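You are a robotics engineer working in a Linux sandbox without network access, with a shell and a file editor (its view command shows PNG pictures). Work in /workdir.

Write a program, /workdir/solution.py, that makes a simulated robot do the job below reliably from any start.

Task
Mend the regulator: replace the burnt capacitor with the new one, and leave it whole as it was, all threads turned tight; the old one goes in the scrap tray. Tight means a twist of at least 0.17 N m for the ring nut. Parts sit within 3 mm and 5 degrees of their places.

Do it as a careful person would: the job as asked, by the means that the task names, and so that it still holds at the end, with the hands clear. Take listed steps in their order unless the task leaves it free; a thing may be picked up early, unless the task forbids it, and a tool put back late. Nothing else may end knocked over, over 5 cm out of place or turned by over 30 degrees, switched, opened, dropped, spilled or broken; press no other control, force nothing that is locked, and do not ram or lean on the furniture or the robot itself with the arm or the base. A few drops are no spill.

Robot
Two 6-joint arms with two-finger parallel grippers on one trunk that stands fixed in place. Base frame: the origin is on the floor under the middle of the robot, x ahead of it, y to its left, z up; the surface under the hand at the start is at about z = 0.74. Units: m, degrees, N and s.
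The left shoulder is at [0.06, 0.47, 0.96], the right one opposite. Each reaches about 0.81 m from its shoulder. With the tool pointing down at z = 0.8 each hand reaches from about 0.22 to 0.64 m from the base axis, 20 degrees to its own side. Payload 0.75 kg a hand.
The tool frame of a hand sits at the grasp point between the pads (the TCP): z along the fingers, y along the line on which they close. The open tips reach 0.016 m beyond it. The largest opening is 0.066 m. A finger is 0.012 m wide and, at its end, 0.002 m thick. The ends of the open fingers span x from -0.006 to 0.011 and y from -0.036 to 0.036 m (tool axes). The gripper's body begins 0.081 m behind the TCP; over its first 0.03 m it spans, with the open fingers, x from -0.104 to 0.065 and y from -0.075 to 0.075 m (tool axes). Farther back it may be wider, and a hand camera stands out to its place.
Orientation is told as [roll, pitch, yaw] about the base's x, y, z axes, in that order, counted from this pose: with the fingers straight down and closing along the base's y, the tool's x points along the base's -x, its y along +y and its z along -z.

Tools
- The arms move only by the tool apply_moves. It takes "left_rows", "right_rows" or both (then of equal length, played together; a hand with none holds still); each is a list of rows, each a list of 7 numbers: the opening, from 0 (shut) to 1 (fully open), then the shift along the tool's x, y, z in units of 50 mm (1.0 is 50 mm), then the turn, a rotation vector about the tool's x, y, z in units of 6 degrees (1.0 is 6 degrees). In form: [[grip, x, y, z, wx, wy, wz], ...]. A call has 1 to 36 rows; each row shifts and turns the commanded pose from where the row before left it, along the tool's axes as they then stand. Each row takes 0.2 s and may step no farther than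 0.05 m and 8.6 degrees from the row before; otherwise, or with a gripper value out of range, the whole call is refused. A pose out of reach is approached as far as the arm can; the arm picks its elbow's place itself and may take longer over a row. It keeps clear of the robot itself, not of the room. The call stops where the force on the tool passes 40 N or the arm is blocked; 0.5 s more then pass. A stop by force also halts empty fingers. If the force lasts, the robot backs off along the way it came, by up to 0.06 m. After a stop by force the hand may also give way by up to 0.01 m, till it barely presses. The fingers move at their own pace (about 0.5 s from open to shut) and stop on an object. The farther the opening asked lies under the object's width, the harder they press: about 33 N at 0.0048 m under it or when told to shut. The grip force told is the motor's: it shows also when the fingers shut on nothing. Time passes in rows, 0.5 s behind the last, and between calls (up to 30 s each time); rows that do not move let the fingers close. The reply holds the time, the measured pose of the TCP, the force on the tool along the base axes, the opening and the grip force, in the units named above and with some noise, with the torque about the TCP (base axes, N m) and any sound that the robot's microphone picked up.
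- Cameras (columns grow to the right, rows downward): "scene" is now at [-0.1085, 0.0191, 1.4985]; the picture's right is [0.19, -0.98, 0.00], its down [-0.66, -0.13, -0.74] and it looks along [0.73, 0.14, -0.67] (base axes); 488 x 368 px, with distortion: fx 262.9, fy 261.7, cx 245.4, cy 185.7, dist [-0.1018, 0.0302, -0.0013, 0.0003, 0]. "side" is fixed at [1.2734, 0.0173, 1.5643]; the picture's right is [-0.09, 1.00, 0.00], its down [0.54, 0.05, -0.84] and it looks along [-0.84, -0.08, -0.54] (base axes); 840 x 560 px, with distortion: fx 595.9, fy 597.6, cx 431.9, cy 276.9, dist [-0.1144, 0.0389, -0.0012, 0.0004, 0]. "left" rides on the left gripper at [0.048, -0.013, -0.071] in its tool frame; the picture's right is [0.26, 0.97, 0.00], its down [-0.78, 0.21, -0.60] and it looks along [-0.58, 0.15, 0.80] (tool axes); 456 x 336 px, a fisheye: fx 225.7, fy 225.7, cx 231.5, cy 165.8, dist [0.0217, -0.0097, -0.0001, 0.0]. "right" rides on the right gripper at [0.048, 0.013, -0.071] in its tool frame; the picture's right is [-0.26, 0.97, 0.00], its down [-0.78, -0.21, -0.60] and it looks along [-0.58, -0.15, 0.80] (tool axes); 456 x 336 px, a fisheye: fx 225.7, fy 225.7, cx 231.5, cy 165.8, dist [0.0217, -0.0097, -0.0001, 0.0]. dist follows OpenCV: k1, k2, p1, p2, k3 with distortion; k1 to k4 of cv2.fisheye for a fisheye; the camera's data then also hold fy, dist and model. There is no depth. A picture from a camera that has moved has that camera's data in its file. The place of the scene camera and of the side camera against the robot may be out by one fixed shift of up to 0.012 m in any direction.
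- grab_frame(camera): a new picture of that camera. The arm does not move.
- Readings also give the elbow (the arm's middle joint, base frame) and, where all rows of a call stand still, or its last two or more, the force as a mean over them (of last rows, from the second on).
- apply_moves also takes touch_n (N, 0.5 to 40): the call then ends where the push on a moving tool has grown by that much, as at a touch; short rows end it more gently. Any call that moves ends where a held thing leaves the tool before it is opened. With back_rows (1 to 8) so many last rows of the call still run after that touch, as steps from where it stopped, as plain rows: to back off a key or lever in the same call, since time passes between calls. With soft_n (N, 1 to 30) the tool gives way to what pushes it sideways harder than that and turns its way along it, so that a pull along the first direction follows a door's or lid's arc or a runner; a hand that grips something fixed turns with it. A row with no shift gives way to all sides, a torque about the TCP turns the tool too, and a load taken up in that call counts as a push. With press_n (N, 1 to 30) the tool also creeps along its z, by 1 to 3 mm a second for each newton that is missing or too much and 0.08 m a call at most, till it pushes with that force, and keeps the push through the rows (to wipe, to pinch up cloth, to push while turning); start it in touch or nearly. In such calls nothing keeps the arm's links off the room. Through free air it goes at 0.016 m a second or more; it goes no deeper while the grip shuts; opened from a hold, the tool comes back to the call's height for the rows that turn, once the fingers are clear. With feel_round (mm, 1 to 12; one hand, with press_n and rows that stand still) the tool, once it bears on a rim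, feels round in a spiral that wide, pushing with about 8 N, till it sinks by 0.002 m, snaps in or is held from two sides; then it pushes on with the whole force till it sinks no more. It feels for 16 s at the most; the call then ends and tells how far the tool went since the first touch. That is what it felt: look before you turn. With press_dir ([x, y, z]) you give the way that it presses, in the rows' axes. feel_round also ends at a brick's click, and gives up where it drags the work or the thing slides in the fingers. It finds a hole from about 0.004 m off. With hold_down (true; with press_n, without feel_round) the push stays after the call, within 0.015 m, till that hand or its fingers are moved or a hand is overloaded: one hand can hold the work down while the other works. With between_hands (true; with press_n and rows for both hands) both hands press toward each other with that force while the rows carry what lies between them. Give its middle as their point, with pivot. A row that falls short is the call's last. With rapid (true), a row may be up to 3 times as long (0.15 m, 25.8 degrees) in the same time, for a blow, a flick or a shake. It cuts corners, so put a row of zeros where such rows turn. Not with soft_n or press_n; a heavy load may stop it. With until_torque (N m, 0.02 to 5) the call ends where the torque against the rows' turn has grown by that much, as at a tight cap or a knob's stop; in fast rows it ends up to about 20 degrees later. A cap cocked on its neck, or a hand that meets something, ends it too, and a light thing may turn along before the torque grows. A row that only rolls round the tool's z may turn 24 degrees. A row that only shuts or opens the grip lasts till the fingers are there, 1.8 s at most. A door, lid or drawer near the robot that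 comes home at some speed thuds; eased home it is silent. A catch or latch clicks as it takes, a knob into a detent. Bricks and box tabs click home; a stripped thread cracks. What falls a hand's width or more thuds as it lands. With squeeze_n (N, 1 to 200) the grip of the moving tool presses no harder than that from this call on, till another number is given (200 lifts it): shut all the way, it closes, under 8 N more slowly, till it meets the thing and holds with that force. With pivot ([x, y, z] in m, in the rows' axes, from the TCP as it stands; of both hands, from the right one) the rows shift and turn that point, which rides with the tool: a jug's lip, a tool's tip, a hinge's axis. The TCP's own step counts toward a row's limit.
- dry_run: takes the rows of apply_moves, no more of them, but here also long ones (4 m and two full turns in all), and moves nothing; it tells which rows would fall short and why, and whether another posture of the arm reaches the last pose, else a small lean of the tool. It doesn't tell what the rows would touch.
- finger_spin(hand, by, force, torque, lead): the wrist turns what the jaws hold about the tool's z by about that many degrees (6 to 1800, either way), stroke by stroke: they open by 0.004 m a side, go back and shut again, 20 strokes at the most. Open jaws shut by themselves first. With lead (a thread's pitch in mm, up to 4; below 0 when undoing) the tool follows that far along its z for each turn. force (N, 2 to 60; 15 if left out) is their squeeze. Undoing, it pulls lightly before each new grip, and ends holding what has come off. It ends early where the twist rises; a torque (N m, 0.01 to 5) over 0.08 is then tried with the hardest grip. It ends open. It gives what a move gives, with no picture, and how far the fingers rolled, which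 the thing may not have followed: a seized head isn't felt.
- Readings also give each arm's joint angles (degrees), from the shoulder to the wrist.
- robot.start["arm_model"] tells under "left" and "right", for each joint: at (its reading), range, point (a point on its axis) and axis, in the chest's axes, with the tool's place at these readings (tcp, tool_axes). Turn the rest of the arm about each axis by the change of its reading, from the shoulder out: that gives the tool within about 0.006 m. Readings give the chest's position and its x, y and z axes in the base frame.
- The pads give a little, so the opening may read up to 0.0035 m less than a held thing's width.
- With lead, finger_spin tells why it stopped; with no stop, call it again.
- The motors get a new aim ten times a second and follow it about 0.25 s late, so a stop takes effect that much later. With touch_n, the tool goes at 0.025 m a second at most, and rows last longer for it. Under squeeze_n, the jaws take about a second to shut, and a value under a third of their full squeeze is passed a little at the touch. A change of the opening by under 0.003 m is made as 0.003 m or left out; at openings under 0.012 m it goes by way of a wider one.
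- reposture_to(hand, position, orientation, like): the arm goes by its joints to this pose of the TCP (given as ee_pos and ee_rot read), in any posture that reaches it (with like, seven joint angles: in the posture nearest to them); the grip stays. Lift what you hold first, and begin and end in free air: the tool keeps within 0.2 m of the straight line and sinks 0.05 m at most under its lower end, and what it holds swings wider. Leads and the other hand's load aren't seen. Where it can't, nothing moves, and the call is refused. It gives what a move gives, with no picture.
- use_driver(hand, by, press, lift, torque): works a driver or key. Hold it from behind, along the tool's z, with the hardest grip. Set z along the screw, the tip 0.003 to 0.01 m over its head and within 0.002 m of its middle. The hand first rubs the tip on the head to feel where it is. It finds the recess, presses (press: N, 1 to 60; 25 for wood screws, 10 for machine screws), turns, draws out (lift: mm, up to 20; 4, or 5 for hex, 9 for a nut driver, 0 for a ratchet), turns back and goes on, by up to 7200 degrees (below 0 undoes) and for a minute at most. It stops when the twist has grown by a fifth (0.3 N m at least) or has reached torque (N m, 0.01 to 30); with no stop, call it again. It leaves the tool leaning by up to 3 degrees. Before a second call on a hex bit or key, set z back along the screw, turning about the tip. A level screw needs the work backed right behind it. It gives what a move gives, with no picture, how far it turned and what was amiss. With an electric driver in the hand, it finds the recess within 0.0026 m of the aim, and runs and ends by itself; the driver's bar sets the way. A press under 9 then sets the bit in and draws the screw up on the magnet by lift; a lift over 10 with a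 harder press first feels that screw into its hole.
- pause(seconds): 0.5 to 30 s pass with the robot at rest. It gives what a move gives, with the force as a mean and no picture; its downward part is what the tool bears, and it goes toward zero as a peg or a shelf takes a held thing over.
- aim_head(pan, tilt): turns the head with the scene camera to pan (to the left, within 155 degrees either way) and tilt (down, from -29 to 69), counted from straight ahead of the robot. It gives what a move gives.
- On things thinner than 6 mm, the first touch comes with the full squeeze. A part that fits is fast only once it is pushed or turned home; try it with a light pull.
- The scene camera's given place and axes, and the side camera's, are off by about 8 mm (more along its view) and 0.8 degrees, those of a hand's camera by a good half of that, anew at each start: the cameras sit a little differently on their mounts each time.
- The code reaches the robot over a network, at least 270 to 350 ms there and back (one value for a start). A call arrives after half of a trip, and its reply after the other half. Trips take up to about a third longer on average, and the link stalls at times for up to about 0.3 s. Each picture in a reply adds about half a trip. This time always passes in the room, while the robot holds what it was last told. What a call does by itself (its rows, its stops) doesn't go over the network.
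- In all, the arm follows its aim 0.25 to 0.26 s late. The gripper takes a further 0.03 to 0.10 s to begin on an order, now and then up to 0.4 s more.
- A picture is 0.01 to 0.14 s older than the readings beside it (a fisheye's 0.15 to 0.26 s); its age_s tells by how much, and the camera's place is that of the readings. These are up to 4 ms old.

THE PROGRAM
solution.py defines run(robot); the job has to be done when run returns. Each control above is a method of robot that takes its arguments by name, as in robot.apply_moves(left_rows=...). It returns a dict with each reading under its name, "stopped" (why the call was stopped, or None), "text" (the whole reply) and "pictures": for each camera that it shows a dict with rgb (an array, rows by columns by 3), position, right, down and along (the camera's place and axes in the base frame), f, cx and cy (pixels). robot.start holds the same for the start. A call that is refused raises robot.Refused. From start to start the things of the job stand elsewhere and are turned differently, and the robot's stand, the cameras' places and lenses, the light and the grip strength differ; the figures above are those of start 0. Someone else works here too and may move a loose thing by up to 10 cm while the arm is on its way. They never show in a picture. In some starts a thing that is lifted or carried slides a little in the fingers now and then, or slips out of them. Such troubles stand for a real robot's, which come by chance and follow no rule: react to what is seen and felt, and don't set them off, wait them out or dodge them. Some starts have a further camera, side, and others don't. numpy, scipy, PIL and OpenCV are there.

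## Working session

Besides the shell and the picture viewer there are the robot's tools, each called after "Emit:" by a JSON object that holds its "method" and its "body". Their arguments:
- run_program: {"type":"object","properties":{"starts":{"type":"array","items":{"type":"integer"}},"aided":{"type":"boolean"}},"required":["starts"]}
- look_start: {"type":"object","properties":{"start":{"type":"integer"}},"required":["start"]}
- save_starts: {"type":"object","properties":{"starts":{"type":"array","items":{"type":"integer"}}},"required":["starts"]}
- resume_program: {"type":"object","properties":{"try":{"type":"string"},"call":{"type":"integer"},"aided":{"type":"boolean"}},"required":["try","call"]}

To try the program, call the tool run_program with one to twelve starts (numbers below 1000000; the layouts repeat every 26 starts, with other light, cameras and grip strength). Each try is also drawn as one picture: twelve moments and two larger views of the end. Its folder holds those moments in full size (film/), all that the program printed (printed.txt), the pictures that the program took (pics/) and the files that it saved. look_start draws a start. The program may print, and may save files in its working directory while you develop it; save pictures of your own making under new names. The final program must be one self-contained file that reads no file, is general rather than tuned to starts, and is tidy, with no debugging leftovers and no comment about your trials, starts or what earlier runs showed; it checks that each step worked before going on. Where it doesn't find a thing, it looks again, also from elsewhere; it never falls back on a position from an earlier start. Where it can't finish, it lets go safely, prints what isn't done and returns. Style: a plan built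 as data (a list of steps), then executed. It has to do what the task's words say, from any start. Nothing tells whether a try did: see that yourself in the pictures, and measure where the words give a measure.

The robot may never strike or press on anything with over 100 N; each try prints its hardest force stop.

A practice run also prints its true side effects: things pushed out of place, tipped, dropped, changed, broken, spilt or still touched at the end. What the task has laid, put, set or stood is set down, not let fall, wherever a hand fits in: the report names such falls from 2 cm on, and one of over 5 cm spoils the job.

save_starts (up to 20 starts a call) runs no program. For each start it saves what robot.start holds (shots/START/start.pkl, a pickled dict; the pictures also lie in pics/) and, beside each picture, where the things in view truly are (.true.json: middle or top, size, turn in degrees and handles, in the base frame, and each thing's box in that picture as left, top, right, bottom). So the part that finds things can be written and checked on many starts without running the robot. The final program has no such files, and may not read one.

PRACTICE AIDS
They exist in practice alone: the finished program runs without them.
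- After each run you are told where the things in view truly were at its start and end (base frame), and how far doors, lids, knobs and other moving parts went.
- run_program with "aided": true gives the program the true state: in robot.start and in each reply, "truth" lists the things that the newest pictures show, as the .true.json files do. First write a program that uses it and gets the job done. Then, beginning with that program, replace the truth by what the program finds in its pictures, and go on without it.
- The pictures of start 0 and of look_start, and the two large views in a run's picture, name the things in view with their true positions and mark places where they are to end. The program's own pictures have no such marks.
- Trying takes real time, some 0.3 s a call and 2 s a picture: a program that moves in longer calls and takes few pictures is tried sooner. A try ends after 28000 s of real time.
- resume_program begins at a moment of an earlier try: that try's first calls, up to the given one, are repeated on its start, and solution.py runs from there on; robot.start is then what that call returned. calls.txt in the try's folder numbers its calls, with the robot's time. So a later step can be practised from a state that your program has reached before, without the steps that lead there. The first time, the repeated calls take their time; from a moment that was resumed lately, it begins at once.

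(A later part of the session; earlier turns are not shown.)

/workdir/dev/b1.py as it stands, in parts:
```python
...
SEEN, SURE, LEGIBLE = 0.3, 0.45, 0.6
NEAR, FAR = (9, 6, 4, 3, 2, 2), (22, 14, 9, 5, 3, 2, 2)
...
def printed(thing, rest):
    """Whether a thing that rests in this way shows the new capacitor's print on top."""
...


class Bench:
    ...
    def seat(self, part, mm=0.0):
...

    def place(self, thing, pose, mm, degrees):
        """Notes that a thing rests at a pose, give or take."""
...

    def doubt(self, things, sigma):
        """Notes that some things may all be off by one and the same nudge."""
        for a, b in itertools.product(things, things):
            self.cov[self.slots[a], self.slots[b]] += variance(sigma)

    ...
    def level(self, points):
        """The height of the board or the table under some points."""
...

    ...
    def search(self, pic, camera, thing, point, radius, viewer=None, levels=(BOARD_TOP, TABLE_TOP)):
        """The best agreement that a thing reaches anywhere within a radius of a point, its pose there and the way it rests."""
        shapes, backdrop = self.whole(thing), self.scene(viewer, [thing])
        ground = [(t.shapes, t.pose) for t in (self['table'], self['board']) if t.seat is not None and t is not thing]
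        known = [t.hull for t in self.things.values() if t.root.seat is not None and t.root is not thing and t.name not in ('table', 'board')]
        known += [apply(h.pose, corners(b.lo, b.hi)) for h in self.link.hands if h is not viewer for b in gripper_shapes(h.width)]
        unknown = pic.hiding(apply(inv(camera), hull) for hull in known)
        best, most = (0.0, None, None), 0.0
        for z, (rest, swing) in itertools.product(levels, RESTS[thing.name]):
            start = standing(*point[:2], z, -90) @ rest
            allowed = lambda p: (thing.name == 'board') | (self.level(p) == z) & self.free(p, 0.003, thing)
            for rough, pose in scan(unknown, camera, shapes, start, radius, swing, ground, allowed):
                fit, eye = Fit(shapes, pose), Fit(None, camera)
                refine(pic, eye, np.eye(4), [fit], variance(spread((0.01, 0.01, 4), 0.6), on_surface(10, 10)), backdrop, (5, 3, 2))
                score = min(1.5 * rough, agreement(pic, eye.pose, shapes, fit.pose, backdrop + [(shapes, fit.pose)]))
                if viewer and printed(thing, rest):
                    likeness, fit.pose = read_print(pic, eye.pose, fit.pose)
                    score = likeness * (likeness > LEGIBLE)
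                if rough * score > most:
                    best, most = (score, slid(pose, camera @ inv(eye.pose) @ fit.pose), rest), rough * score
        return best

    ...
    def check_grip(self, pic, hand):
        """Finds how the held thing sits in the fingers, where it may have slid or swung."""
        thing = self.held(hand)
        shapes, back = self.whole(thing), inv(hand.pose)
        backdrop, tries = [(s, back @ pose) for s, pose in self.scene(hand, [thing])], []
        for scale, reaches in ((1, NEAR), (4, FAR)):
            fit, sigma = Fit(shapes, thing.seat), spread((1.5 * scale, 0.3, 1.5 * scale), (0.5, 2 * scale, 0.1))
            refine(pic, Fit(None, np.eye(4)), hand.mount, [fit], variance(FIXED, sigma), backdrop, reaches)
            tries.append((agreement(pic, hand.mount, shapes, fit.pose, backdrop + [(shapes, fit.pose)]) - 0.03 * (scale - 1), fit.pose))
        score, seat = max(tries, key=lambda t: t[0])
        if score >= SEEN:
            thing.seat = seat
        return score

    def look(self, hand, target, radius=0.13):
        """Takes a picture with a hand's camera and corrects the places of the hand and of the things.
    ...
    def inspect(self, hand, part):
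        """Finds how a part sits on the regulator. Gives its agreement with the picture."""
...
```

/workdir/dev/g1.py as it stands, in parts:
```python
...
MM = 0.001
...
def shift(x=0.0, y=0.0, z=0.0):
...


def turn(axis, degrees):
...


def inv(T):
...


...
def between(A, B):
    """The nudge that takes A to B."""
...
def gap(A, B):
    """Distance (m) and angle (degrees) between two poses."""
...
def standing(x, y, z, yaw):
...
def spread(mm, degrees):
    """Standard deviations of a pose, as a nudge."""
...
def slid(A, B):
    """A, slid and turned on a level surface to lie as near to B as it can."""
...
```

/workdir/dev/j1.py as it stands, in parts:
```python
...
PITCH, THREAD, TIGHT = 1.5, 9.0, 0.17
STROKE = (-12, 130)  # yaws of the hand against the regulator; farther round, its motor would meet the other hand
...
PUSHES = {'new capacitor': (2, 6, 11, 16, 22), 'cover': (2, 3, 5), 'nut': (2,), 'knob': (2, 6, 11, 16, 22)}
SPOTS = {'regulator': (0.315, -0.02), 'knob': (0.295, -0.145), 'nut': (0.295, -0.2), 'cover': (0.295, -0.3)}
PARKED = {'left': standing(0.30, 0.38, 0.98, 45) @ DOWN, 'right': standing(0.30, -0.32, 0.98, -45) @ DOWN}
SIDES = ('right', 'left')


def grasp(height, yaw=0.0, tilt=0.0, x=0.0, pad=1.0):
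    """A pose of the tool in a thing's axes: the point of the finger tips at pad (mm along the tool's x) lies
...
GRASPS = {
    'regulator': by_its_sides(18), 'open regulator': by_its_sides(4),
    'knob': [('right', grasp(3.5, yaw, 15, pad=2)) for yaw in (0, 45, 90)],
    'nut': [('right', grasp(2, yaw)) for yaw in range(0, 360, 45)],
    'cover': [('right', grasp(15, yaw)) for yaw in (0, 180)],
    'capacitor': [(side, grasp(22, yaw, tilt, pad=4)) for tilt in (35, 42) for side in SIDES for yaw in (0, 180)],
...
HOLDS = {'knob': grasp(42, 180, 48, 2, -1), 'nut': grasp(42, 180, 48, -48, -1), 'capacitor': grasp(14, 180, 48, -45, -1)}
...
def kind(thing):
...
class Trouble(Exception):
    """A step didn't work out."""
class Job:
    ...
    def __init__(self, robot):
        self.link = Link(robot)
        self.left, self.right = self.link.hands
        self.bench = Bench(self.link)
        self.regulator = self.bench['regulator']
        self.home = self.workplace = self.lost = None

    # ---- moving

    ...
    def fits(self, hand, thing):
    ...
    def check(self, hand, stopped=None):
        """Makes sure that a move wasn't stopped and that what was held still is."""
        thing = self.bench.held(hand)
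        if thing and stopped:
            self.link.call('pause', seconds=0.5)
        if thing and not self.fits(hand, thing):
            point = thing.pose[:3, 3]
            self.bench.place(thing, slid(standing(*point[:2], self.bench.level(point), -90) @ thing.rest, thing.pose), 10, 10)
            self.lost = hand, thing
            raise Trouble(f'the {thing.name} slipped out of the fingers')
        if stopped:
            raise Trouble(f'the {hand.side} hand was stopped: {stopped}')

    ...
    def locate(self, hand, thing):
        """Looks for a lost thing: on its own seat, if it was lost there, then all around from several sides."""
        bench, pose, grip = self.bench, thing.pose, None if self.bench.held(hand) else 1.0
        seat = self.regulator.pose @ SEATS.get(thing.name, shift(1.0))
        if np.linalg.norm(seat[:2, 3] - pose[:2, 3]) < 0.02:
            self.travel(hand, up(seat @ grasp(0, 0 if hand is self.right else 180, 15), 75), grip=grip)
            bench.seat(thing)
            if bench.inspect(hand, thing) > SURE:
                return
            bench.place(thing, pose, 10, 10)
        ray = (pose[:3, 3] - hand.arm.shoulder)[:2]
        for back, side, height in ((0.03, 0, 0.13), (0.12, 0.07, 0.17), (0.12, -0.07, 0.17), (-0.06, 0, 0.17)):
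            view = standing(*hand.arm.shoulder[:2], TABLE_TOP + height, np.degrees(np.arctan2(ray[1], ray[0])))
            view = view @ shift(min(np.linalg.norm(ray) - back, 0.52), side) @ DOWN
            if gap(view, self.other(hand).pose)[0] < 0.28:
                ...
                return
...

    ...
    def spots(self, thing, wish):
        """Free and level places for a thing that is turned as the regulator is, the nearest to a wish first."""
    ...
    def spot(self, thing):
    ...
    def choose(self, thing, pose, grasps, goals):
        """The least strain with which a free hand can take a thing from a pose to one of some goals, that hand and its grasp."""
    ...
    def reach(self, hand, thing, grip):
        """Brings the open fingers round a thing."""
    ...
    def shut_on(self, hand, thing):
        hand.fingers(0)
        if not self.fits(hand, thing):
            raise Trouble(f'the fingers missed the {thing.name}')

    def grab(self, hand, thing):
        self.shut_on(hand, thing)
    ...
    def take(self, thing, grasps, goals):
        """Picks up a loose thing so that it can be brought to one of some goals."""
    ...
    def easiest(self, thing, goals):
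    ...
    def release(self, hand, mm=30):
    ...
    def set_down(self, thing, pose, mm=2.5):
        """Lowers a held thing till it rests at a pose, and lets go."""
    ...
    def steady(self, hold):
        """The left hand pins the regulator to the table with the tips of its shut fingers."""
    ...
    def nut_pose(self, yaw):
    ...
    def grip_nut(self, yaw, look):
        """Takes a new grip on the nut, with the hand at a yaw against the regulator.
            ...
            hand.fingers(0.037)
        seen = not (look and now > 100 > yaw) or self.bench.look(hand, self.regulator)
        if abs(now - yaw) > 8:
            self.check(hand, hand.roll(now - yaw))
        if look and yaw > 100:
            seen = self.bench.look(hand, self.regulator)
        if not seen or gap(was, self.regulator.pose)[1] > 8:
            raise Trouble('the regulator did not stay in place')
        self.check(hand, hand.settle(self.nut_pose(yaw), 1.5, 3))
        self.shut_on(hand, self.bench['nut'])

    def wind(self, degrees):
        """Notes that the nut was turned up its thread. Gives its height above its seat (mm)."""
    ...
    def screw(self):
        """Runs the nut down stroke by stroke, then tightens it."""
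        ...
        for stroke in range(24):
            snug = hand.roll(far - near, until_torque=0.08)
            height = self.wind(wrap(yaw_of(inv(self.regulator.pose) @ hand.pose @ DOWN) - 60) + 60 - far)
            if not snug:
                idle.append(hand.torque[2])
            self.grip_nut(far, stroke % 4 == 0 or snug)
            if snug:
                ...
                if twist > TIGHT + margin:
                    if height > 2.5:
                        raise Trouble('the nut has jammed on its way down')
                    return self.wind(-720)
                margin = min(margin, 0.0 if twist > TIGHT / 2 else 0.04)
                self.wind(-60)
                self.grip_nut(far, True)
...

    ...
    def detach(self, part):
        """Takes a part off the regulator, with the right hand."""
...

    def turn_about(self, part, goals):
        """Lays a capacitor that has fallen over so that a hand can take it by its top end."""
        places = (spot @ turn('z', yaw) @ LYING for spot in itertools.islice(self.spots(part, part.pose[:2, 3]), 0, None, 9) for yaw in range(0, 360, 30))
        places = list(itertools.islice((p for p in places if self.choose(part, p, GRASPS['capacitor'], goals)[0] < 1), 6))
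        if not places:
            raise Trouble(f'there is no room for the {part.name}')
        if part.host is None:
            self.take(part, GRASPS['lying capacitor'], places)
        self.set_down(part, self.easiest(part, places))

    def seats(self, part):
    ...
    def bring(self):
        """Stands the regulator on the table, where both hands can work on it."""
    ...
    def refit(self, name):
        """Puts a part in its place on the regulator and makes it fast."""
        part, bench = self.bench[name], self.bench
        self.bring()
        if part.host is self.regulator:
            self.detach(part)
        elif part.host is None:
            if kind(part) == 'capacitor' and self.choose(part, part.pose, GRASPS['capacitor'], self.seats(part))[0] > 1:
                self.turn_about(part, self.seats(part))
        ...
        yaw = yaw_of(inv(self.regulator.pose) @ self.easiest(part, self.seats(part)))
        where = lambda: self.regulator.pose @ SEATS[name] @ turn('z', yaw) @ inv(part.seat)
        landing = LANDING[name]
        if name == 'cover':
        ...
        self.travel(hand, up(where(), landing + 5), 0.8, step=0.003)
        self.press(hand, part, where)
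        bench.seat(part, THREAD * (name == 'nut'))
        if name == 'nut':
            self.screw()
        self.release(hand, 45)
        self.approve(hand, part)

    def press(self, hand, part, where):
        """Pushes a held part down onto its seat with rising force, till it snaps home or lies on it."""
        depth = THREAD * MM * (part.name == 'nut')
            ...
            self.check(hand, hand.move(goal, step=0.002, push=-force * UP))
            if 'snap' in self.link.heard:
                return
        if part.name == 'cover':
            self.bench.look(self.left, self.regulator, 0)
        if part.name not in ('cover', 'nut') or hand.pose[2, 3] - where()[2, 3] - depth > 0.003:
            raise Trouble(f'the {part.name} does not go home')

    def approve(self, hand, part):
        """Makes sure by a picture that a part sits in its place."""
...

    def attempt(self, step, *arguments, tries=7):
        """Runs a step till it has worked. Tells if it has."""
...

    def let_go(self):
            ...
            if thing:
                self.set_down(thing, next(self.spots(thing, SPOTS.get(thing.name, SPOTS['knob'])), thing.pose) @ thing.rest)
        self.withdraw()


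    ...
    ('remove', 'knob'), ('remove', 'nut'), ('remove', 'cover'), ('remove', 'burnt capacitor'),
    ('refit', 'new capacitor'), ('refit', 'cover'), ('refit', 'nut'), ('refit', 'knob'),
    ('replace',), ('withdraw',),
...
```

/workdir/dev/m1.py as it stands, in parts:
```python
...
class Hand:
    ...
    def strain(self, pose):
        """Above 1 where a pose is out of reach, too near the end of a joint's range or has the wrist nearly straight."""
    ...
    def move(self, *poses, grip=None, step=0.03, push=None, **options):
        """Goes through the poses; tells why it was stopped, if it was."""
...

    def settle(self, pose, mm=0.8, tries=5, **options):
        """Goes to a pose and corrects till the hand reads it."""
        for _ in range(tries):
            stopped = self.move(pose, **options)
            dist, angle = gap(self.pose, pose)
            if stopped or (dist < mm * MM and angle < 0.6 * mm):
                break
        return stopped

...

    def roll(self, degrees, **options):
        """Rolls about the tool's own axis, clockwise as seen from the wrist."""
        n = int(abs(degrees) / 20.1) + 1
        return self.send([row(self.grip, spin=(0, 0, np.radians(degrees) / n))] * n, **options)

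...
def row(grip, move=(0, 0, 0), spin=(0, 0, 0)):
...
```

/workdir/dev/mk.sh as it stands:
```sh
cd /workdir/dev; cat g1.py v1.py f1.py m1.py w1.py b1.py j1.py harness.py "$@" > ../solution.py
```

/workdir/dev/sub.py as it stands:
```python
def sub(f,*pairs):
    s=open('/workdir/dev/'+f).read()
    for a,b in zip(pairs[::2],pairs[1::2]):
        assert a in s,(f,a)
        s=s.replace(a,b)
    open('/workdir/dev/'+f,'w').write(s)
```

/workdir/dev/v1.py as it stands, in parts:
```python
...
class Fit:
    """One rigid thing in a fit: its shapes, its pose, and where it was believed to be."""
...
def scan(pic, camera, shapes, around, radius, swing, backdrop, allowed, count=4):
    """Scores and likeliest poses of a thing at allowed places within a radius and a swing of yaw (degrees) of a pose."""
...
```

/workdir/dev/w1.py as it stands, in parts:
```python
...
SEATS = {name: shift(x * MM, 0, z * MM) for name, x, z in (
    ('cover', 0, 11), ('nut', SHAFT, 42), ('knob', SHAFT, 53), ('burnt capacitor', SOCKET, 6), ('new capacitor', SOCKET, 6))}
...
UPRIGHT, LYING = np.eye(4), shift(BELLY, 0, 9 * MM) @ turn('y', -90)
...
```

```bash
cd /workdir/dev; cat > e12.py <<'E'
from sub import sub
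sub('b1.py',
"""            for rough, pose in scan(unknown, camera, shapes, start, radius, swing, ground, allowed):
""","""            in_holder = viewer and thing.name == 'new capacitor' and not printed(thing, rest)
            if in_holder and printed(thing, thing.rest):
                continue
            for rough, pose in scan(unknown, camera, shapes, start, 0.02 if in_holder else radius, swing, ground, allowed):
""",
"""        for scale, reaches in ((1, NEAR), (4, FAR)):
            fit, sigma = Fit(shapes, thing.seat), spread((1.5 * scale, 0.3, 1.5 * scale), (0.5, 2 * scale, 0.1))
""","""        for mm, degrees, reaches, handicap in ((1.2, 0.3, NEAR, 0), (5, 0.3, FAR, 0.16), (5, 10, FAR, 0.2)):
            fit, sigma = Fit(shapes, thing.seat), spread((mm, 0.3, mm), (0.3, degrees, 0.1))
""","- 0.03 * (scale - 1), fit.pose))","- handicap, fit.pose))")
sub('m1.py',
'''    def settle(self, pose, mm=0.8, tries=5, **options):
        """Goes to a pose and corrects till the hand reads it."""
        for _ in range(tries):
            stopped = self.move(pose, **options)
            dist, angle = gap(self.pose, pose)
            if stopped or (dist < mm * MM and angle < 0.6 * mm):
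                break
''','''    def settle(self, pose, mm, **options):
        """Goes to a pose and corrects till the hand reads it, asking a little less each time."""
        for allowed in mm * np.linspace(1, 2.6, 9):
            stopped = self.move(pose, **options)
            miss = between(self.pose, pose)
            if stopped or (np.linalg.norm(miss[:3] * [1, 1, 0.7]) < allowed * MM and gap(self.pose, pose)[1] < 0.6 * allowed):
                break
''',
'''    def roll(self, degrees, **options):
        """Rolls about the tool's own axis, clockwise as seen from the wrist."""
        n = int(abs(degrees) / 20.1) + 1
''','''    def roll(self, degrees, pace=20, **options):
        """Rolls about the tool's own axis, clockwise as seen from the wrist, by at most pace degrees a row."""
        n = int(abs(degrees) / (pace + 0.1)) + 1
''')
sub('j1.py',
"self.check(hand, hand.settle(self.nut_pose(yaw), 1.5, 3))","self.check(hand, hand.settle(self.nut_pose(yaw), 1.5))",
"""        seen = not (look and now > 100 > yaw) or self.bench.look(hand, self.regulator)
""","""        seen = not (look and now > 100 > yaw) or self.bench.look(hand, self.regulator, 0.02)
""",
"""            seen = self.bench.look(hand, self.regulator)
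""","""            seen = self.bench.look(hand, self.regulator, 0.02)
""",
"""            snug = hand.roll(far - near, until_torque=0.08)
""","""            snug = hand.roll(far - near, 20 if self.wind(0) > 1.2 else 8, until_torque=0.08)
""",
"self.grip_nut(far, stroke % 4 == 0 or snug)","self.grip_nut(far, stroke % 2 == 0 or snug)",
"""                    if height > 2.5:
                        raise Trouble('the nut has jammed on its way down')
""","""                    if height > 2.5:
                        self.release(hand)
                        self.detach(self.bench['nut'])
                        raise Trouble('the nut has jammed on its way down')
""",
"""        if not self.fits(hand, thing):
            raise Trouble(f'the fingers missed the {thing.name}')
""","""        if not self.fits(hand, thing):
            self.lost = (hand, thing) if thing.host else None
            raise Trouble(f'the fingers missed the {thing.name}')
""",
'''    def turn_about(self, part, goals):
        """Lays a capacitor that has fallen over so that a hand can take it by its top end."""
        places = (spot @ turn('z', yaw) @ LYING for spot in itertools.islice(self.spots(part, part.pose[:2, 3]), 0, None, 9) for yaw in range(0, 360, 30))
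        places = list(itertools.islice((p for p in places if self.choose(part, p, GRASPS['capacitor'], goals)[0] < 1), 6))
        if not places:
            raise Trouble(f'there is no room for the {part.name}')
        if part.host is None:
            self.take(part, GRASPS['lying capacitor'], places)
        self.set_down(part, self.easiest(part, places))
''','''    def beds(self, part, wish, suits):
        """A few free poses near a wish for a capacitor to lie in, of those that suit."""
        poses = (spot @ turn('z', yaw) @ LYING for spot in itertools.islice(self.spots(part, wish), 0, None, 9) for yaw in range(0, 360, 30))
        poses = list(itertools.islice(filter(suits, poses), 6))
        if not poses:
            raise Trouble(f'there is no room for the {part.name}')
        return poses

    def turn_about(self, part, goals):
        """Lays a capacitor that has fallen over so that a hand can take it by its top end."""
        beds = self.beds(part, part.pose[:2, 3], lambda pose: self.choose(part, pose, GRASPS['capacitor'], goals)[0] < 1)
        self.take(part, GRASPS['lying capacitor'], beds)
        self.set_down(part, self.easiest(part, beds))

    def lay_aside(self, thing):
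        """Sets a held thing down on a free place; a capacitor, which can't stand, on its side."""
        hand = thing.host
        if kind(thing) != 'capacitor':
            return self.set_down(thing, self.spot(thing))
        if (LYING @ inv(thing.seat))[2, 2] > 0:
            thing.seat = thing.seat @ turn('z', 180)
        beds = self.beds(thing, np.array(SPOTS[hand.side]), lambda pose: hand.strain(pose @ inv(thing.seat)) < 1)
        thing.rest = LYING
        self.set_down(thing, self.easiest(thing, beds))
''',
"'cover': (0.295, -0.3)}","'cover': (0.295, -0.3),\n         'left': (0.43, 0.16), 'right': (0.43, -0.16)}",
"""                self.set_down(thing, next(self.spots(thing, SPOTS.get(thing.name, SPOTS['knob'])), thing.pose) @ thing.rest)
""","""                self.lay_aside(thing)
""",
'''        """Puts a part in its place on the regulator and makes it fast."""
        part, bench = self.bench[name], self.bench
        self.bring()
        if part.host is self.regulator:
            self.detach(part)
        elif part.host is None:
''','''        """Puts a part in its place on the regulator. If it doesn't go home, it is tried a little to either side, then taken anew."""
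        part, bench = self.bench[name], self.bench
        self.bring()
        if self.misses == len(SIDESTEPS):
            self.misses = 0
            if part.host in self.link.hands:
                self.lay_aside(part)
        if part.host is self.regulator:
            self.detach(part)
        elif part.host is None:
''',
"""        where = lambda: self.regulator.pose @ SEATS[name] @ turn('z', yaw) @ inv(part.seat)
""","""        where = lambda: self.regulator.pose @ SEATS[name] @ shift(SIDESTEPS[self.misses] * MM) @ turn('z', yaw) @ inv(part.seat)
""",
"""        self.press(hand, part, where)
        bench.seat(part, THREAD * (name == 'nut'))
        if name == 'nut':
            self.screw()
        self.release(hand, 45)
        self.approve(hand, part)
""","""        if not self.press(hand, part, where):
            self.misses += 1
            raise Trouble(f'the {name} does not go home')
        self.misses = 0
        bench.seat(part, THREAD * (name == 'nut'))
        if name != 'nut':
            self.release(hand, 45)
            self.approve(hand, part)

    def fasten(self):
        \"\"\"Screws the nut down tight.\"\"\"
        hand, nut = self.right, self.bench['nut']
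        if nut.host is not self.regulator:
            self.refit('nut')
        elif hand.grip:
            self.bring()
            self.steady(HOLDS['nut'])
            self.reach(hand, nut, grasp(2, STROKE[1]))
            self.shut_on(hand, nut)
        self.screw()
        self.release(hand, 45)
""",
'''till it snaps home or lies on it."""''','''till it snaps home or lies on it. Tells if it does."""''',
"""            if 'snap' in self.link.heard:
                return
        if part.name == 'cover':
            self.bench.look(self.left, self.regulator, 0)
        if part.name not in ('cover', 'nut') or hand.pose[2, 3] - where()[2, 3] - depth > 0.003:
            raise Trouble(f'the {part.name} does not go home')
""","""            if 'snap' in self.link.heard:
                return True
            if force > 10 and hand.pose[2, 3] - where()[2, 3] > 0.0038:
                return False
        if part.name == 'cover':
            self.bench.look(self.left, self.regulator, 0)
        return part.name in ('cover', 'nut') and hand.pose[2, 3] - where()[2, 3] - depth < 0.003
""",
"SIDES = ('right', 'left')\n","SIDES = ('right', 'left')\nSIDESTEPS = (0.0, 1.3, -1.3)\n",
"self.home = self.workplace = self.lost = None\n","self.home = self.workplace = self.lost = None\n        self.misses = 0\n",
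"('refit', 'nut'), ('refit', 'knob'),","('refit', 'nut'), ('fasten',), ('refit', 'knob'),",
"*arguments, tries=7)","*arguments, tries=10)")
E
python e12.py; cd ..; for d in runs/031_start{9,12,13,16,18,19,21}; do echo $d; awk '/===== refit \(.new/,/===== refit \(.cover/' $d/dbg.txt | grep -E "^#.*apply|!!!" | grep -B5 -E "snap|!!!" | cut -c1-150; done | head -90
```

```text
runs/031_start9
#274 apply_ t=554.6 R4 [311.4 -23.4 788.9][ -0.2  33.9 -90.7] F[-2.6 -1.2 -1.8] T[  2 -34 -16] w34.9 g33   
#275 apply_ t=556.2 R4 [312.  -23.  789.5][ -0.2  34.2 -90.7] F[ 0.8  1.4 -2. ] T[-8 18 24] w34.9 g33   
#276 apply_ t=557.9 R4 [313.5 -22.3 790.5][  0.4  34.4 -90.2] F[ 5.3  7.3 -7.8] T[-8 17 19] w34.9 g33   
#277 apply_ t=560.6 R9 [313.8 -22.4 782.1][  0.1  34.7 -90.9] F[-2.4 -3.9  7. ] T[ 10  -8 -12] w34.9 g33   
#278 apply_ t=563.0 R8 [313.3 -22.4 779.6][ -0.1  34.5 -90.8] F[-0.5  0.2 13.6] T[  8 -26 -12] w34.9 g33   
#279 apply_ t=566.1 R11 [311.9 -24.9 777.7][  0.   33.8 -90.4] F[-1.1 -1.4 15.2] T[ 34 -21 -18] w34.9 g33   ['heard: snap']
runs/031_start12
#263 apply_ t=546.9 L4 [326.4  14.5 789.5][-0.4 34.6 87.1] F[-0.2 -1.1 -1.1] T[  3 -12   3] w34.9 g33   
#264 apply_ t=548.6 L4 [324.6  15.4 787.9][ 0.1 34.4 87. ] F[-4.2  6.1  5. ] T[  5 -12   8] w34.9 g32   
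#265 apply_ t=550.3 L4 [324.5  14.4 788.5][-0.  34.6 86.7] F[-3.4  4.5  2.2] T[  0  14 -10] w34.9 g33   
#266 apply_ t=553.2 L10 [326.7  12.6 781.6][-0.7 35.2 86.9] F[0.2 0.7 5.9] T[  5  19 -24] w34.9 g32   
#267 apply_ t=555.9 L9 [325.4  13.9 779.5][ 0.1 34.9 87.4] F[ 2.2 -1.2 11.1] T[-26  15   2] w34.9 g33   
#268 apply_ t=558.1 L7 [324.6  15.  777.2][ 0.  34.5 87.1] F[ 3.3 -3.2 18.5] T[-37  24  -4] w34.9 g32   ['heard: snap']
runs/031_start13
#276 apply_ t=531.5 R5 [317.7 -16.4 788.9][ -0.1  36.  -87.2] F[ 3.2  4.4 -8.1] T[1 9 7] w34.8 g33   
#277 apply_ t=533.1 R4 [316.8 -15.4 790.4][ -0.1  35.8 -87.4] F[ 0.8  0.5 -8. ] T[ 6  1 -6] w34.8 g33   
#278 apply_ t=534.7 R4 [317.1 -15.5 790.6][  0.2  35.7 -86.8] F[-6.6 -7.   3.6] T[  5 -18 -29] w34.8 g32   
#279 apply_ t=537.5 R10 [316.9 -15.1 782.2][ -0.4  36.1 -87.3] F[0.  0.6 5.6] T[13 28 15] w34.8 g33   
#280 apply_ t=540.1 R9 [317.2 -15.2 779. ][ -0.3  35.9 -87.2] F[-1.8 -2.1 13.7] T[18 -6 10] w34.8 g33   
#281 apply_ t=543.3 R12 [316.  -17.8 776.9][ -0.3  35.4 -87.3] F[-2.7 -0.8 16. ] T[ 34  -9 -36] w34.8 g33   ['heard: snap']
runs/031_start16
#273 apply_ t=532.7 R5 [317.4 -21.2 787.1][  0.1  35.1 -88.9] F[0.  0.5 3.6] T[ -5 -14   4] w34.8 g33   
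#274 apply_ t=534.4 R4 [315.1 -21.  786.7][ -0.2  35.6 -88.8] F[ 8.7 10.6 -7.2] T[-4 21 30] w34.8 g33   
#275 apply_ t=536.0 R4 [315.9 -21.4 788.1][  0.   35.3 -88.7] F[ 0.2  1.3 -7.7] T[ 6 -6 -9] w34.8 g33   
#276 apply_ t=538.8 R10 [316.5 -18.5 781.1][  0.5  35.7 -88.6] F[-3.4 -5.   7.9] T[ 20  -7 -11] w34.8 g33   
#277 apply_ t=541.3 R8 [315.5 -20.  779.4][  0.   35.5 -89.1] F[ 4.5  4.8 12.8] T[19  5 17] w34.8 g32   
#278 apply_ t=543.9 R9 [315.3 -20.9 777. ][ -0.2  35.4 -89.2] F[-2.2 -3.1 22.7] T[30  6 12] w34.8 g33   ['heard: snap']
runs/031_start18
#270 apply_ t=517.1 R4 [313.8 -15.3 791.1][  0.6  35.3 -89.4] F[-8.3 -8.5  3.5] T[  8 -26 -27] w34.8 g34   
#271 apply_ t=518.7 R4 [314.5 -15.  789.4][  0.6  35.5 -89.6] F[-0.2 -0.3  4.7] T[-4 18 21] w34.8 g32   
#272 apply_ t=520.4 R4 [314.5 -17.  788.1][  0.7  34.9 -89.5] F[ 0.2  1.8 -2. ] T[ 1  7 -5] w34.8 g33   
#273 apply_ t=523.2 R10 [315.6 -15.5 781.3][  0.9  35.7 -89.7] F[1.6 0.9 9.4] T[ 2  6 17] w34.8 g33   
#274 apply_ t=525.9 R9 [314.5 -15.9 779.8][  0.8  35.2 -89.6] F[-1.9 -0.8  8.9] T[ 31 -23 -32] w34.8 g33   
#275 apply_ t=528.6 R9 [313.4 -17.9 776.8][  0.3  35.1 -90.1] F[ 1.6  3.4 17. ] T[56  2 -6] w34.8 g33   ['heard: snap']
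runs/031_start19
#264 apply_ t=525.5 R4 [315.7 -18.8 789.8][  0.2  36.1 -89.4] F[ 0.   1.4 -9.1] T[  2 -11 -19] w34.8 g33   
#265 apply_ t=527.2 R4 [315.7 -18.9 790.2][  0.1  36.  -89.4] F[ 1.6  3.5 -8.4] T[  5 -14 -21] w34.8 g33   
#266 apply_ t=528.8 R4 [314.2 -18.4 790.1][ -0.2  35.9 -89.6] F[ 4.7  4.7 -5.5] T[ -4 -13   1] w34.8 g33   
#267 apply_ t=531.5 R9 [313.4 -18.3 782.4][  0.   35.9 -89.4] F[-0.2 -2.   6.4] T[20 14 -2] w34.8 g33   
#268 apply_ t=534.1 R9 [314.  -18.7 779.9][ -0.2  36.2 -89.8] F[ 0.2  0.7 11.5] T[37 27  7] w34.8 g33   
#269 apply_ t=536.8 R9 [313.8 -19.8 777.7][ -0.4  35.9 -89.6] F[ 2.3  5.4 17.1] T[24 -9  4] w34.8 g33   ['heard: snap']
runs/031_start21
#257 apply_ t=522.5 R4 [313.1 -15.6 787.9][  0.4  34.7 -90.6] F[ 0.9  0.5 -2.9] T[-1  7 11] w34.8 g33   
#258 apply_ t=524.1 R4 [312.9 -16.1 787.5][  0.1  34.3 -91.3] F[ 6.5  8.8 -7.8] T[ 2 24 13] w34.8 g33   
#259 apply_ t=525.9 R4 [311.6 -16.1 787.8][  0.2  34.7 -90.9] F[ 7.6  8.8 -7.4] T[-6 -3 14] w34.8 g33   
#260 apply_ t=528.8 R10 [312.6 -12.6 783.6][  0.5  35.3 -90.5] F[ 0.6 -0.8 11.4] T[ 0 29 28] w34.8 g33   
#261 apply_ t=531.7 R10 [312.1 -12.6 782.9][  0.8  35.  -90.3] F[ 1.3  1.1 13.3] T[20 16 22] w34.8 g33   
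#262 apply_ t=534.8 R11 [311.7 -14.5 780.5][ -0.   34.8 -91.1] F[-3.6 -2.8 21.8] T[ 50  -9 -25] w34.8 g33   ['heard: snap']
```

```bash
cd /workdir/dev; cat > e13.py <<'E'
from sub import sub
sub('b1.py',
'''    def doubt(self, things, sigma):
''','''    def drop(self, thing, pose):
        """Notes that a thing may have fallen from a pose."""
        self.place(thing, slid(standing(*pose[:2, 3], self.level(pose[:3, 3]), -90) @ thing.rest, pose), 10, 10)

    def doubt(self, things, sigma):
''')
sub('j1.py',
"""            point = thing.pose[:3, 3]
            self.bench.place(thing, slid(standing(*point[:2], self.bench.level(point), -90) @ thing.rest, thing.pose), 10, 10)
""","""            self.bench.drop(thing, thing.pose)
""",
"""            bench.seat(thing)
            if bench.inspect(hand, thing) > SURE:
                return
            bench.place(thing, pose, 10, 10)
""","""            enough = SEEN if thing.host else SURE
            bench.seat(thing)
            if bench.inspect(hand, thing) > enough:
                return
            bench.drop(thing, pose)
""",
"        elif hand.grip:\n","        elif hand.grip or not self.fits(hand, nut):\n")
E
python e13.py; cd ..; sh dev/mk.sh; python -c "import solution"; grep -h "inspect" runs/031_*/dbg.txt | awk '{print $2,$3,$4}' | sort | awk '{printf "%s | ", $0}' | cut -c1-1500
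```

```text
cover 0.67 [ | cover 0.71 [ | cover 0.77 [-0. | cover 0.78 [ | cover 0.78 [ | cover 0.78 [ | cover 0.8 [ | cover 0.81 [ | knob 0.75 [ | knob 0.75 [ | knob 0.76 [ | knob 0.78 [ | knob 0.78 [-0. | knob 0.8 [-0.1 | knob 0.82 [-0. | knob 0.83 [ | new capacitor 0.56 | new capacitor 0.59 | new capacitor 0.63 | new capacitor 0.66 | new capacitor 0.66 | new capacitor 0.69 | new capacitor 0.71 | new capacitor 0.71 | nut 0.51 [-0. | nut 0.53 [-0. | nut 0.56 [ | nut 0.58 [ | nut 0.59 [ | nut 0.6 [-0.1 | nut 0.63 [ | nut 0.64 [-0. | 
```

Emit:
{"method": "run_program", "body": {"starts": [5,15,17,20,22,23,24,25], "aided": true}}

```text
start 5: the program ran to its end; ended at 1050 s after 337 calls; force stops 0; side effects: regulator base was pushed out of place; picture: runs/032_start5/film.png
truly, at the start (base frame, m): regulator cover middle [0.492, 0.165, 0.79], turned -90.0 degrees; new capacitor middle [0.477, 0.025, 0.781], turned -90.0 degrees; speed knob middle [0.492, 0.135, 0.825], turned -90.0 degrees; scrap tray top [0.492, -0.07, 0.768], turned -90.0 degrees; scrap tray middle [0.492, -0.07, 0.776], turned -90.0 degrees; regulator base middle [0.492, 0.165, 0.795], turned -90.0 degrees; brown job board middle [0.577, 0.165, 0.755], turned -90.0 degrees
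truly, at the end (base frame, m): regulator cover middle [0.298, -0.3, 0.755], turned -90.0 degrees; new capacitor middle [0.443, 0.157, 0.773], turned 86.0 degrees; ring nut middle [0.299, -0.198, 0.744], turned -55.0 degrees; speed knob middle [0.299, -0.144, 0.748], turned -90.0 degrees; burnt capacitor middle [0.478, -0.095, 0.777], turned 70.0 degrees; scrap tray top [0.492, -0.07, 0.768], turned -90.0 degrees; scrap tray middle [0.492, -0.07, 0.776], turned -90.0 degrees; regulator base middle [0.499, -0.05, 0.819], turned -87.0 degrees; brown job board middle [0.577, 0.165, 0.755], turned -90.0 degrees
#254 refit new capacitor: the fingers missed the new capacitor
#265 refit new capacitor: the regulator is not where it was
#273 refit new capacitor: the regulator was not found
#281 refit new capacitor: the regulator was not found
#289 refit new capacitor: the regulator was not found
#297 refit new capacitor: the regulator was not found
#305 refit new capacitor: the regulator was not found
#313 refit new capacitor: the regulator was not found
#321 refit new capacitor: the regulator was not found
#329 refit new capacitor: the regulator was not found
#337 Not done: refit new capacitor, refit cover, refit nut, fasten, refit knob, replace, withdraw

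start 15: the program ran to its end; ended at 975 s after 504 calls; force stops 0; side effects: none; picture: runs/032_start15/film.png
truly, at the start (base frame, m): regulator cover middle [0.492, 0.115, 0.79], turned -90.0 degrees; new capacitor middle [0.477, -0.025, 0.781], turned -90.0 degrees; speed knob middle [0.492, 0.085, 0.825], turned -90.0 degrees; scrap tray top [0.492, -0.12, 0.768], turned -90.0 degrees; scrap tray middle [0.492, -0.12, 0.776], turned -90.0 degrees; regulator base middle [0.492, 0.115, 0.795], turned -90.0 degrees; brown job board middle [0.577, 0.115, 0.755], turned -90.0 degrees
truly, at the end (base frame, m): regulator cover middle [0.492, 0.116, 0.79], turned -90.0 degrees; new capacitor middle [0.492, 0.138, 0.785], turned 90.0 degrees; speed knob middle [0.492, 0.086, 0.825], turned -90.0 degrees; burnt capacitor middle [0.483, -0.129, 0.777], turned 152.0 degrees; scrap tray top [0.492, -0.12, 0.768], turned -90.0 degrees; scrap tray middle [0.492, -0.12, 0.776], turned -90.0 degrees; regulator base middle [0.492, 0.116, 0.795], turned -90.0 degrees; brown job board middle [0.577, 0.115, 0.755], turned -90.0 degrees
#244 refit new capacitor: the new capacitor has been moved
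#504 The regulator is mended.

start 17: the program ran to its end; ended at 940 s after 491 calls; force stops 0; side effects: none; picture: runs/032_start17/film.png
truly, at the start (base frame, m): regulator cover middle [0.442, 0.115, 0.79], turned -90.0 degrees; new capacitor middle [0.427, -0.025, 0.781], turned -90.0 degrees; speed knob middle [0.442, 0.085, 0.825], turned -90.0 degrees; scrap tray top [0.442, -0.12, 0.768], turned -90.0 degrees; regulator base middle [0.442, 0.115, 0.795], turned -90.0 degrees; scrap tray middle [0.442, -0.12, 0.776], turned -90.0 degrees; brown job board middle [0.527, 0.115, 0.755], turned -90.0 degrees
truly, at the end (base frame, m): regulator cover middle [0.445, 0.115, 0.79], turned -90.0 degrees; new capacitor middle [0.444, 0.137, 0.785], turned -90.0 degrees; speed knob middle [0.445, 0.085, 0.825], turned -89.0 degrees; burnt capacitor middle [0.432, -0.143, 0.777], turned -37.0 degrees; scrap tray top [0.442, -0.12, 0.768], turned -90.0 degrees; scrap tray middle [0.442, -0.12, 0.776], turned -90.0 degrees; regulator base middle [0.444, 0.115, 0.795], turned -90.0 degrees; brown job board middle [0.527, 0.115, 0.755], turned -90.0 degrees
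#491 The regulator is mended.

start 20: the program ran to its end; ended at 975 s after 494 calls; force stops 0; side effects: none; picture: runs/032_start20/film.png
truly, at the start (base frame, m): regulator cover middle [0.442, 0.115, 0.79], turned -90.0 degrees; new capacitor middle [0.427, -0.025, 0.781], turned -90.0 degrees; speed knob middle [0.442, 0.085, 0.825], turned -90.0 degrees; scrap tray top [0.442, -0.12, 0.768], turned -90.0 degrees; scrap tray middle [0.442, -0.12, 0.776], turned -90.0 degrees; regulator base middle [0.442, 0.115, 0.795], turned -90.0 degrees; brown job board middle [0.527, 0.115, 0.755], turned -90.0 degrees
truly, at the end (base frame, m): regulator cover middle [0.444, 0.116, 0.79], turned -89.0 degrees; new capacitor middle [0.444, 0.138, 0.785], turned -89.0 degrees; speed knob middle [0.444, 0.086, 0.825], turned -89.0 degrees; burnt capacitor middle [0.432, -0.14, 0.777], turned -45.0 degrees; scrap tray top [0.442, -0.12, 0.768], turned -90.0 degrees; scrap tray middle [0.442, -0.12, 0.776], turned -90.0 degrees; regulator base middle [0.444, 0.116, 0.795], turned -89.0 degrees; brown job board middle [0.527, 0.115, 0.755], turned -90.0 degrees
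#494 The regulator is mended.

start 22: the program ran to its end; ended at 934 s after 489 calls; force stops 0; side effects: none; picture: runs/032_start22/film.png
truly, at the start (base frame, m): regulator cover middle [0.442, 0.115, 0.79], turned -90.0 degrees; new capacitor middle [0.427, -0.025, 0.781], turned -90.0 degrees; ring nut middle [0.442, 0.085, 0.81], turned -90.0 degrees; speed knob middle [0.442, 0.085, 0.825], turned -90.0 degrees; scrap tray top [0.442, -0.12, 0.768], turned -90.0 degrees; scrap tray middle [0.442, -0.12, 0.776], turned -90.0 degrees; regulator base middle [0.442, 0.115, 0.795], turned -90.0 degrees; brown job board middle [0.527, 0.115, 0.755], turned -90.0 degrees
truly, at the end (base frame, m): regulator cover middle [0.442, 0.116, 0.79], turned -90.0 degrees; new capacitor middle [0.442, 0.138, 0.785], turned -90.0 degrees; speed knob middle [0.442, 0.086, 0.825], turned -90.0 degrees; burnt capacitor middle [0.431, -0.143, 0.777], turned -34.0 degrees; scrap tray top [0.442, -0.12, 0.768], turned -90.0 degrees; scrap tray middle [0.442, -0.12, 0.776], turned -90.0 degrees; regulator base middle [0.442, 0.116, 0.795], turned -90.0 degrees; brown job board middle [0.527, 0.115, 0.755], turned -90.0 degrees
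#489 The regulator is mended.

start 23: the program ran to its end; ended at 937 s after 492 calls; force stops 0; side effects: none; picture: runs/032_start23/film.png
truly, at the start (base frame, m): regulator cover middle [0.442, 0.065, 0.79], turned -90.0 degrees; new capacitor middle [0.427, -0.075, 0.781], turned -90.0 degrees; ring nut middle [0.442, 0.035, 0.81], turned -90.0 degrees; speed knob middle [0.442, 0.035, 0.825], turned -90.0 degrees; scrap tray top [0.442, -0.17, 0.768], turned -90.0 degrees; scrap tray middle [0.442, -0.17, 0.776], turned -90.0 degrees; regulator base middle [0.442, 0.065, 0.795], turned -90.0 degrees; brown job board middle [0.527, 0.065, 0.755], turned -90.0 degrees
truly, at the end (base frame, m): regulator cover middle [0.446, 0.063, 0.79], turned -91.0 degrees; new capacitor middle [0.445, 0.085, 0.785], turned -91.0 degrees; ring nut middle [0.445, 0.033, 0.81], turned 33.0 degrees; speed knob middle [0.445, 0.033, 0.825], turned -91.0 degrees; burnt capacitor middle [0.431, -0.173, 0.777], turned -152.0 degrees; scrap tray top [0.442, -0.17, 0.768], turned -90.0 degrees; scrap tray middle [0.442, -0.17, 0.776], turned -90.0 degrees; regulator base middle [0.445, 0.063, 0.795], turned -91.0 degrees
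#492 The regulator is mended.

start 24: the program ran to its end; ended at 1233 s after 597 calls; force stops 0; side effects: none; picture: runs/032_start24/film.png
truly, at the start (base frame, m): regulator cover middle [0.442, 0.115, 0.79], turned -90.0 degrees; new capacitor middle [0.427, -0.025, 0.781], turned -90.0 degrees; ring nut middle [0.442, 0.085, 0.81], turned -90.0 degrees; speed knob middle [0.442, 0.085, 0.825], turned -90.0 degrees; scrap tray top [0.442, -0.12, 0.768], turned -90.0 degrees; scrap tray middle [0.442, -0.12, 0.776], turned -90.0 degrees; regulator base middle [0.442, 0.115, 0.795], turned -90.0 degrees; brown job board middle [0.527, 0.115, 0.755], turned -90.0 degrees
truly, at the end (base frame, m): regulator cover middle [0.442, 0.116, 0.79], turned -90.0 degrees; new capacitor middle [0.442, 0.138, 0.785], turned -90.0 degrees; speed knob middle [0.442, 0.086, 0.825], turned -89.0 degrees; burnt capacitor middle [0.435, -0.116, 0.777], turned -123.0 degrees; scrap tray top [0.442, -0.12, 0.768], turned -90.0 degrees; scrap tray middle [0.442, -0.12, 0.776], turned -90.0 degrees; regulator base middle [0.442, 0.116, 0.795], turned -90.0 degrees; brown job board middle [0.527, 0.115, 0.755], turned -90.0 degrees
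#268 refit cover: the cover has been moved
#329 refit nut: the nut does not go home
#331 refit nut: the nut slipped out of the fingers
#353 refit nut: the right hand was stopped: stopped in row 8 (right hand): the held thing left the tool; the commanded pose is now the measured one
#597 The regulator is mended.

start 25: the program ran to its end; ended at 943 s after 499 calls; force stops 0; side effects: none; picture: runs/032_start25/film.png
truly, at the start (base frame, m): regulator cover middle [0.442, 0.115, 0.79], turned -90.0 degrees; new capacitor middle [0.427, -0.025, 0.781], turned -90.0 degrees; ring nut middle [0.442, 0.085, 0.81], turned -90.0 degrees; speed knob middle [0.442, 0.085, 0.825], turned -90.0 degrees; scrap tray top [0.442, -0.12, 0.768], turned -90.0 degrees; scrap tray middle [0.442, -0.12, 0.776], turned -90.0 degrees; regulator base middle [0.442, 0.115, 0.795], turned -90.0 degrees; brown job board middle [0.527, 0.115, 0.755], turned -90.0 degrees
truly, at the end (base frame, m): regulator cover middle [0.442, 0.115, 0.79], turned -90.0 degrees; new capacitor middle [0.442, 0.137, 0.785], turned -90.0 degrees; ring nut middle [0.442, 0.085, 0.81], turned 3.0 degrees; speed knob middle [0.442, 0.085, 0.825], turned -90.0 degrees; burnt capacitor middle [0.431, -0.141, 0.777], turned -39.0 degrees; scrap tray top [0.442, -0.12, 0.768], turned -90.0 degrees; scrap tray middle [0.442, -0.12, 0.776], turned -90.0 degrees; regulator base middle [0.442, 0.115, 0.795], turned -90.0 degrees; brown job board middle [0.527, 0.115, 0.755], turned -90.0 degrees
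#499 The regulator is mended.
```

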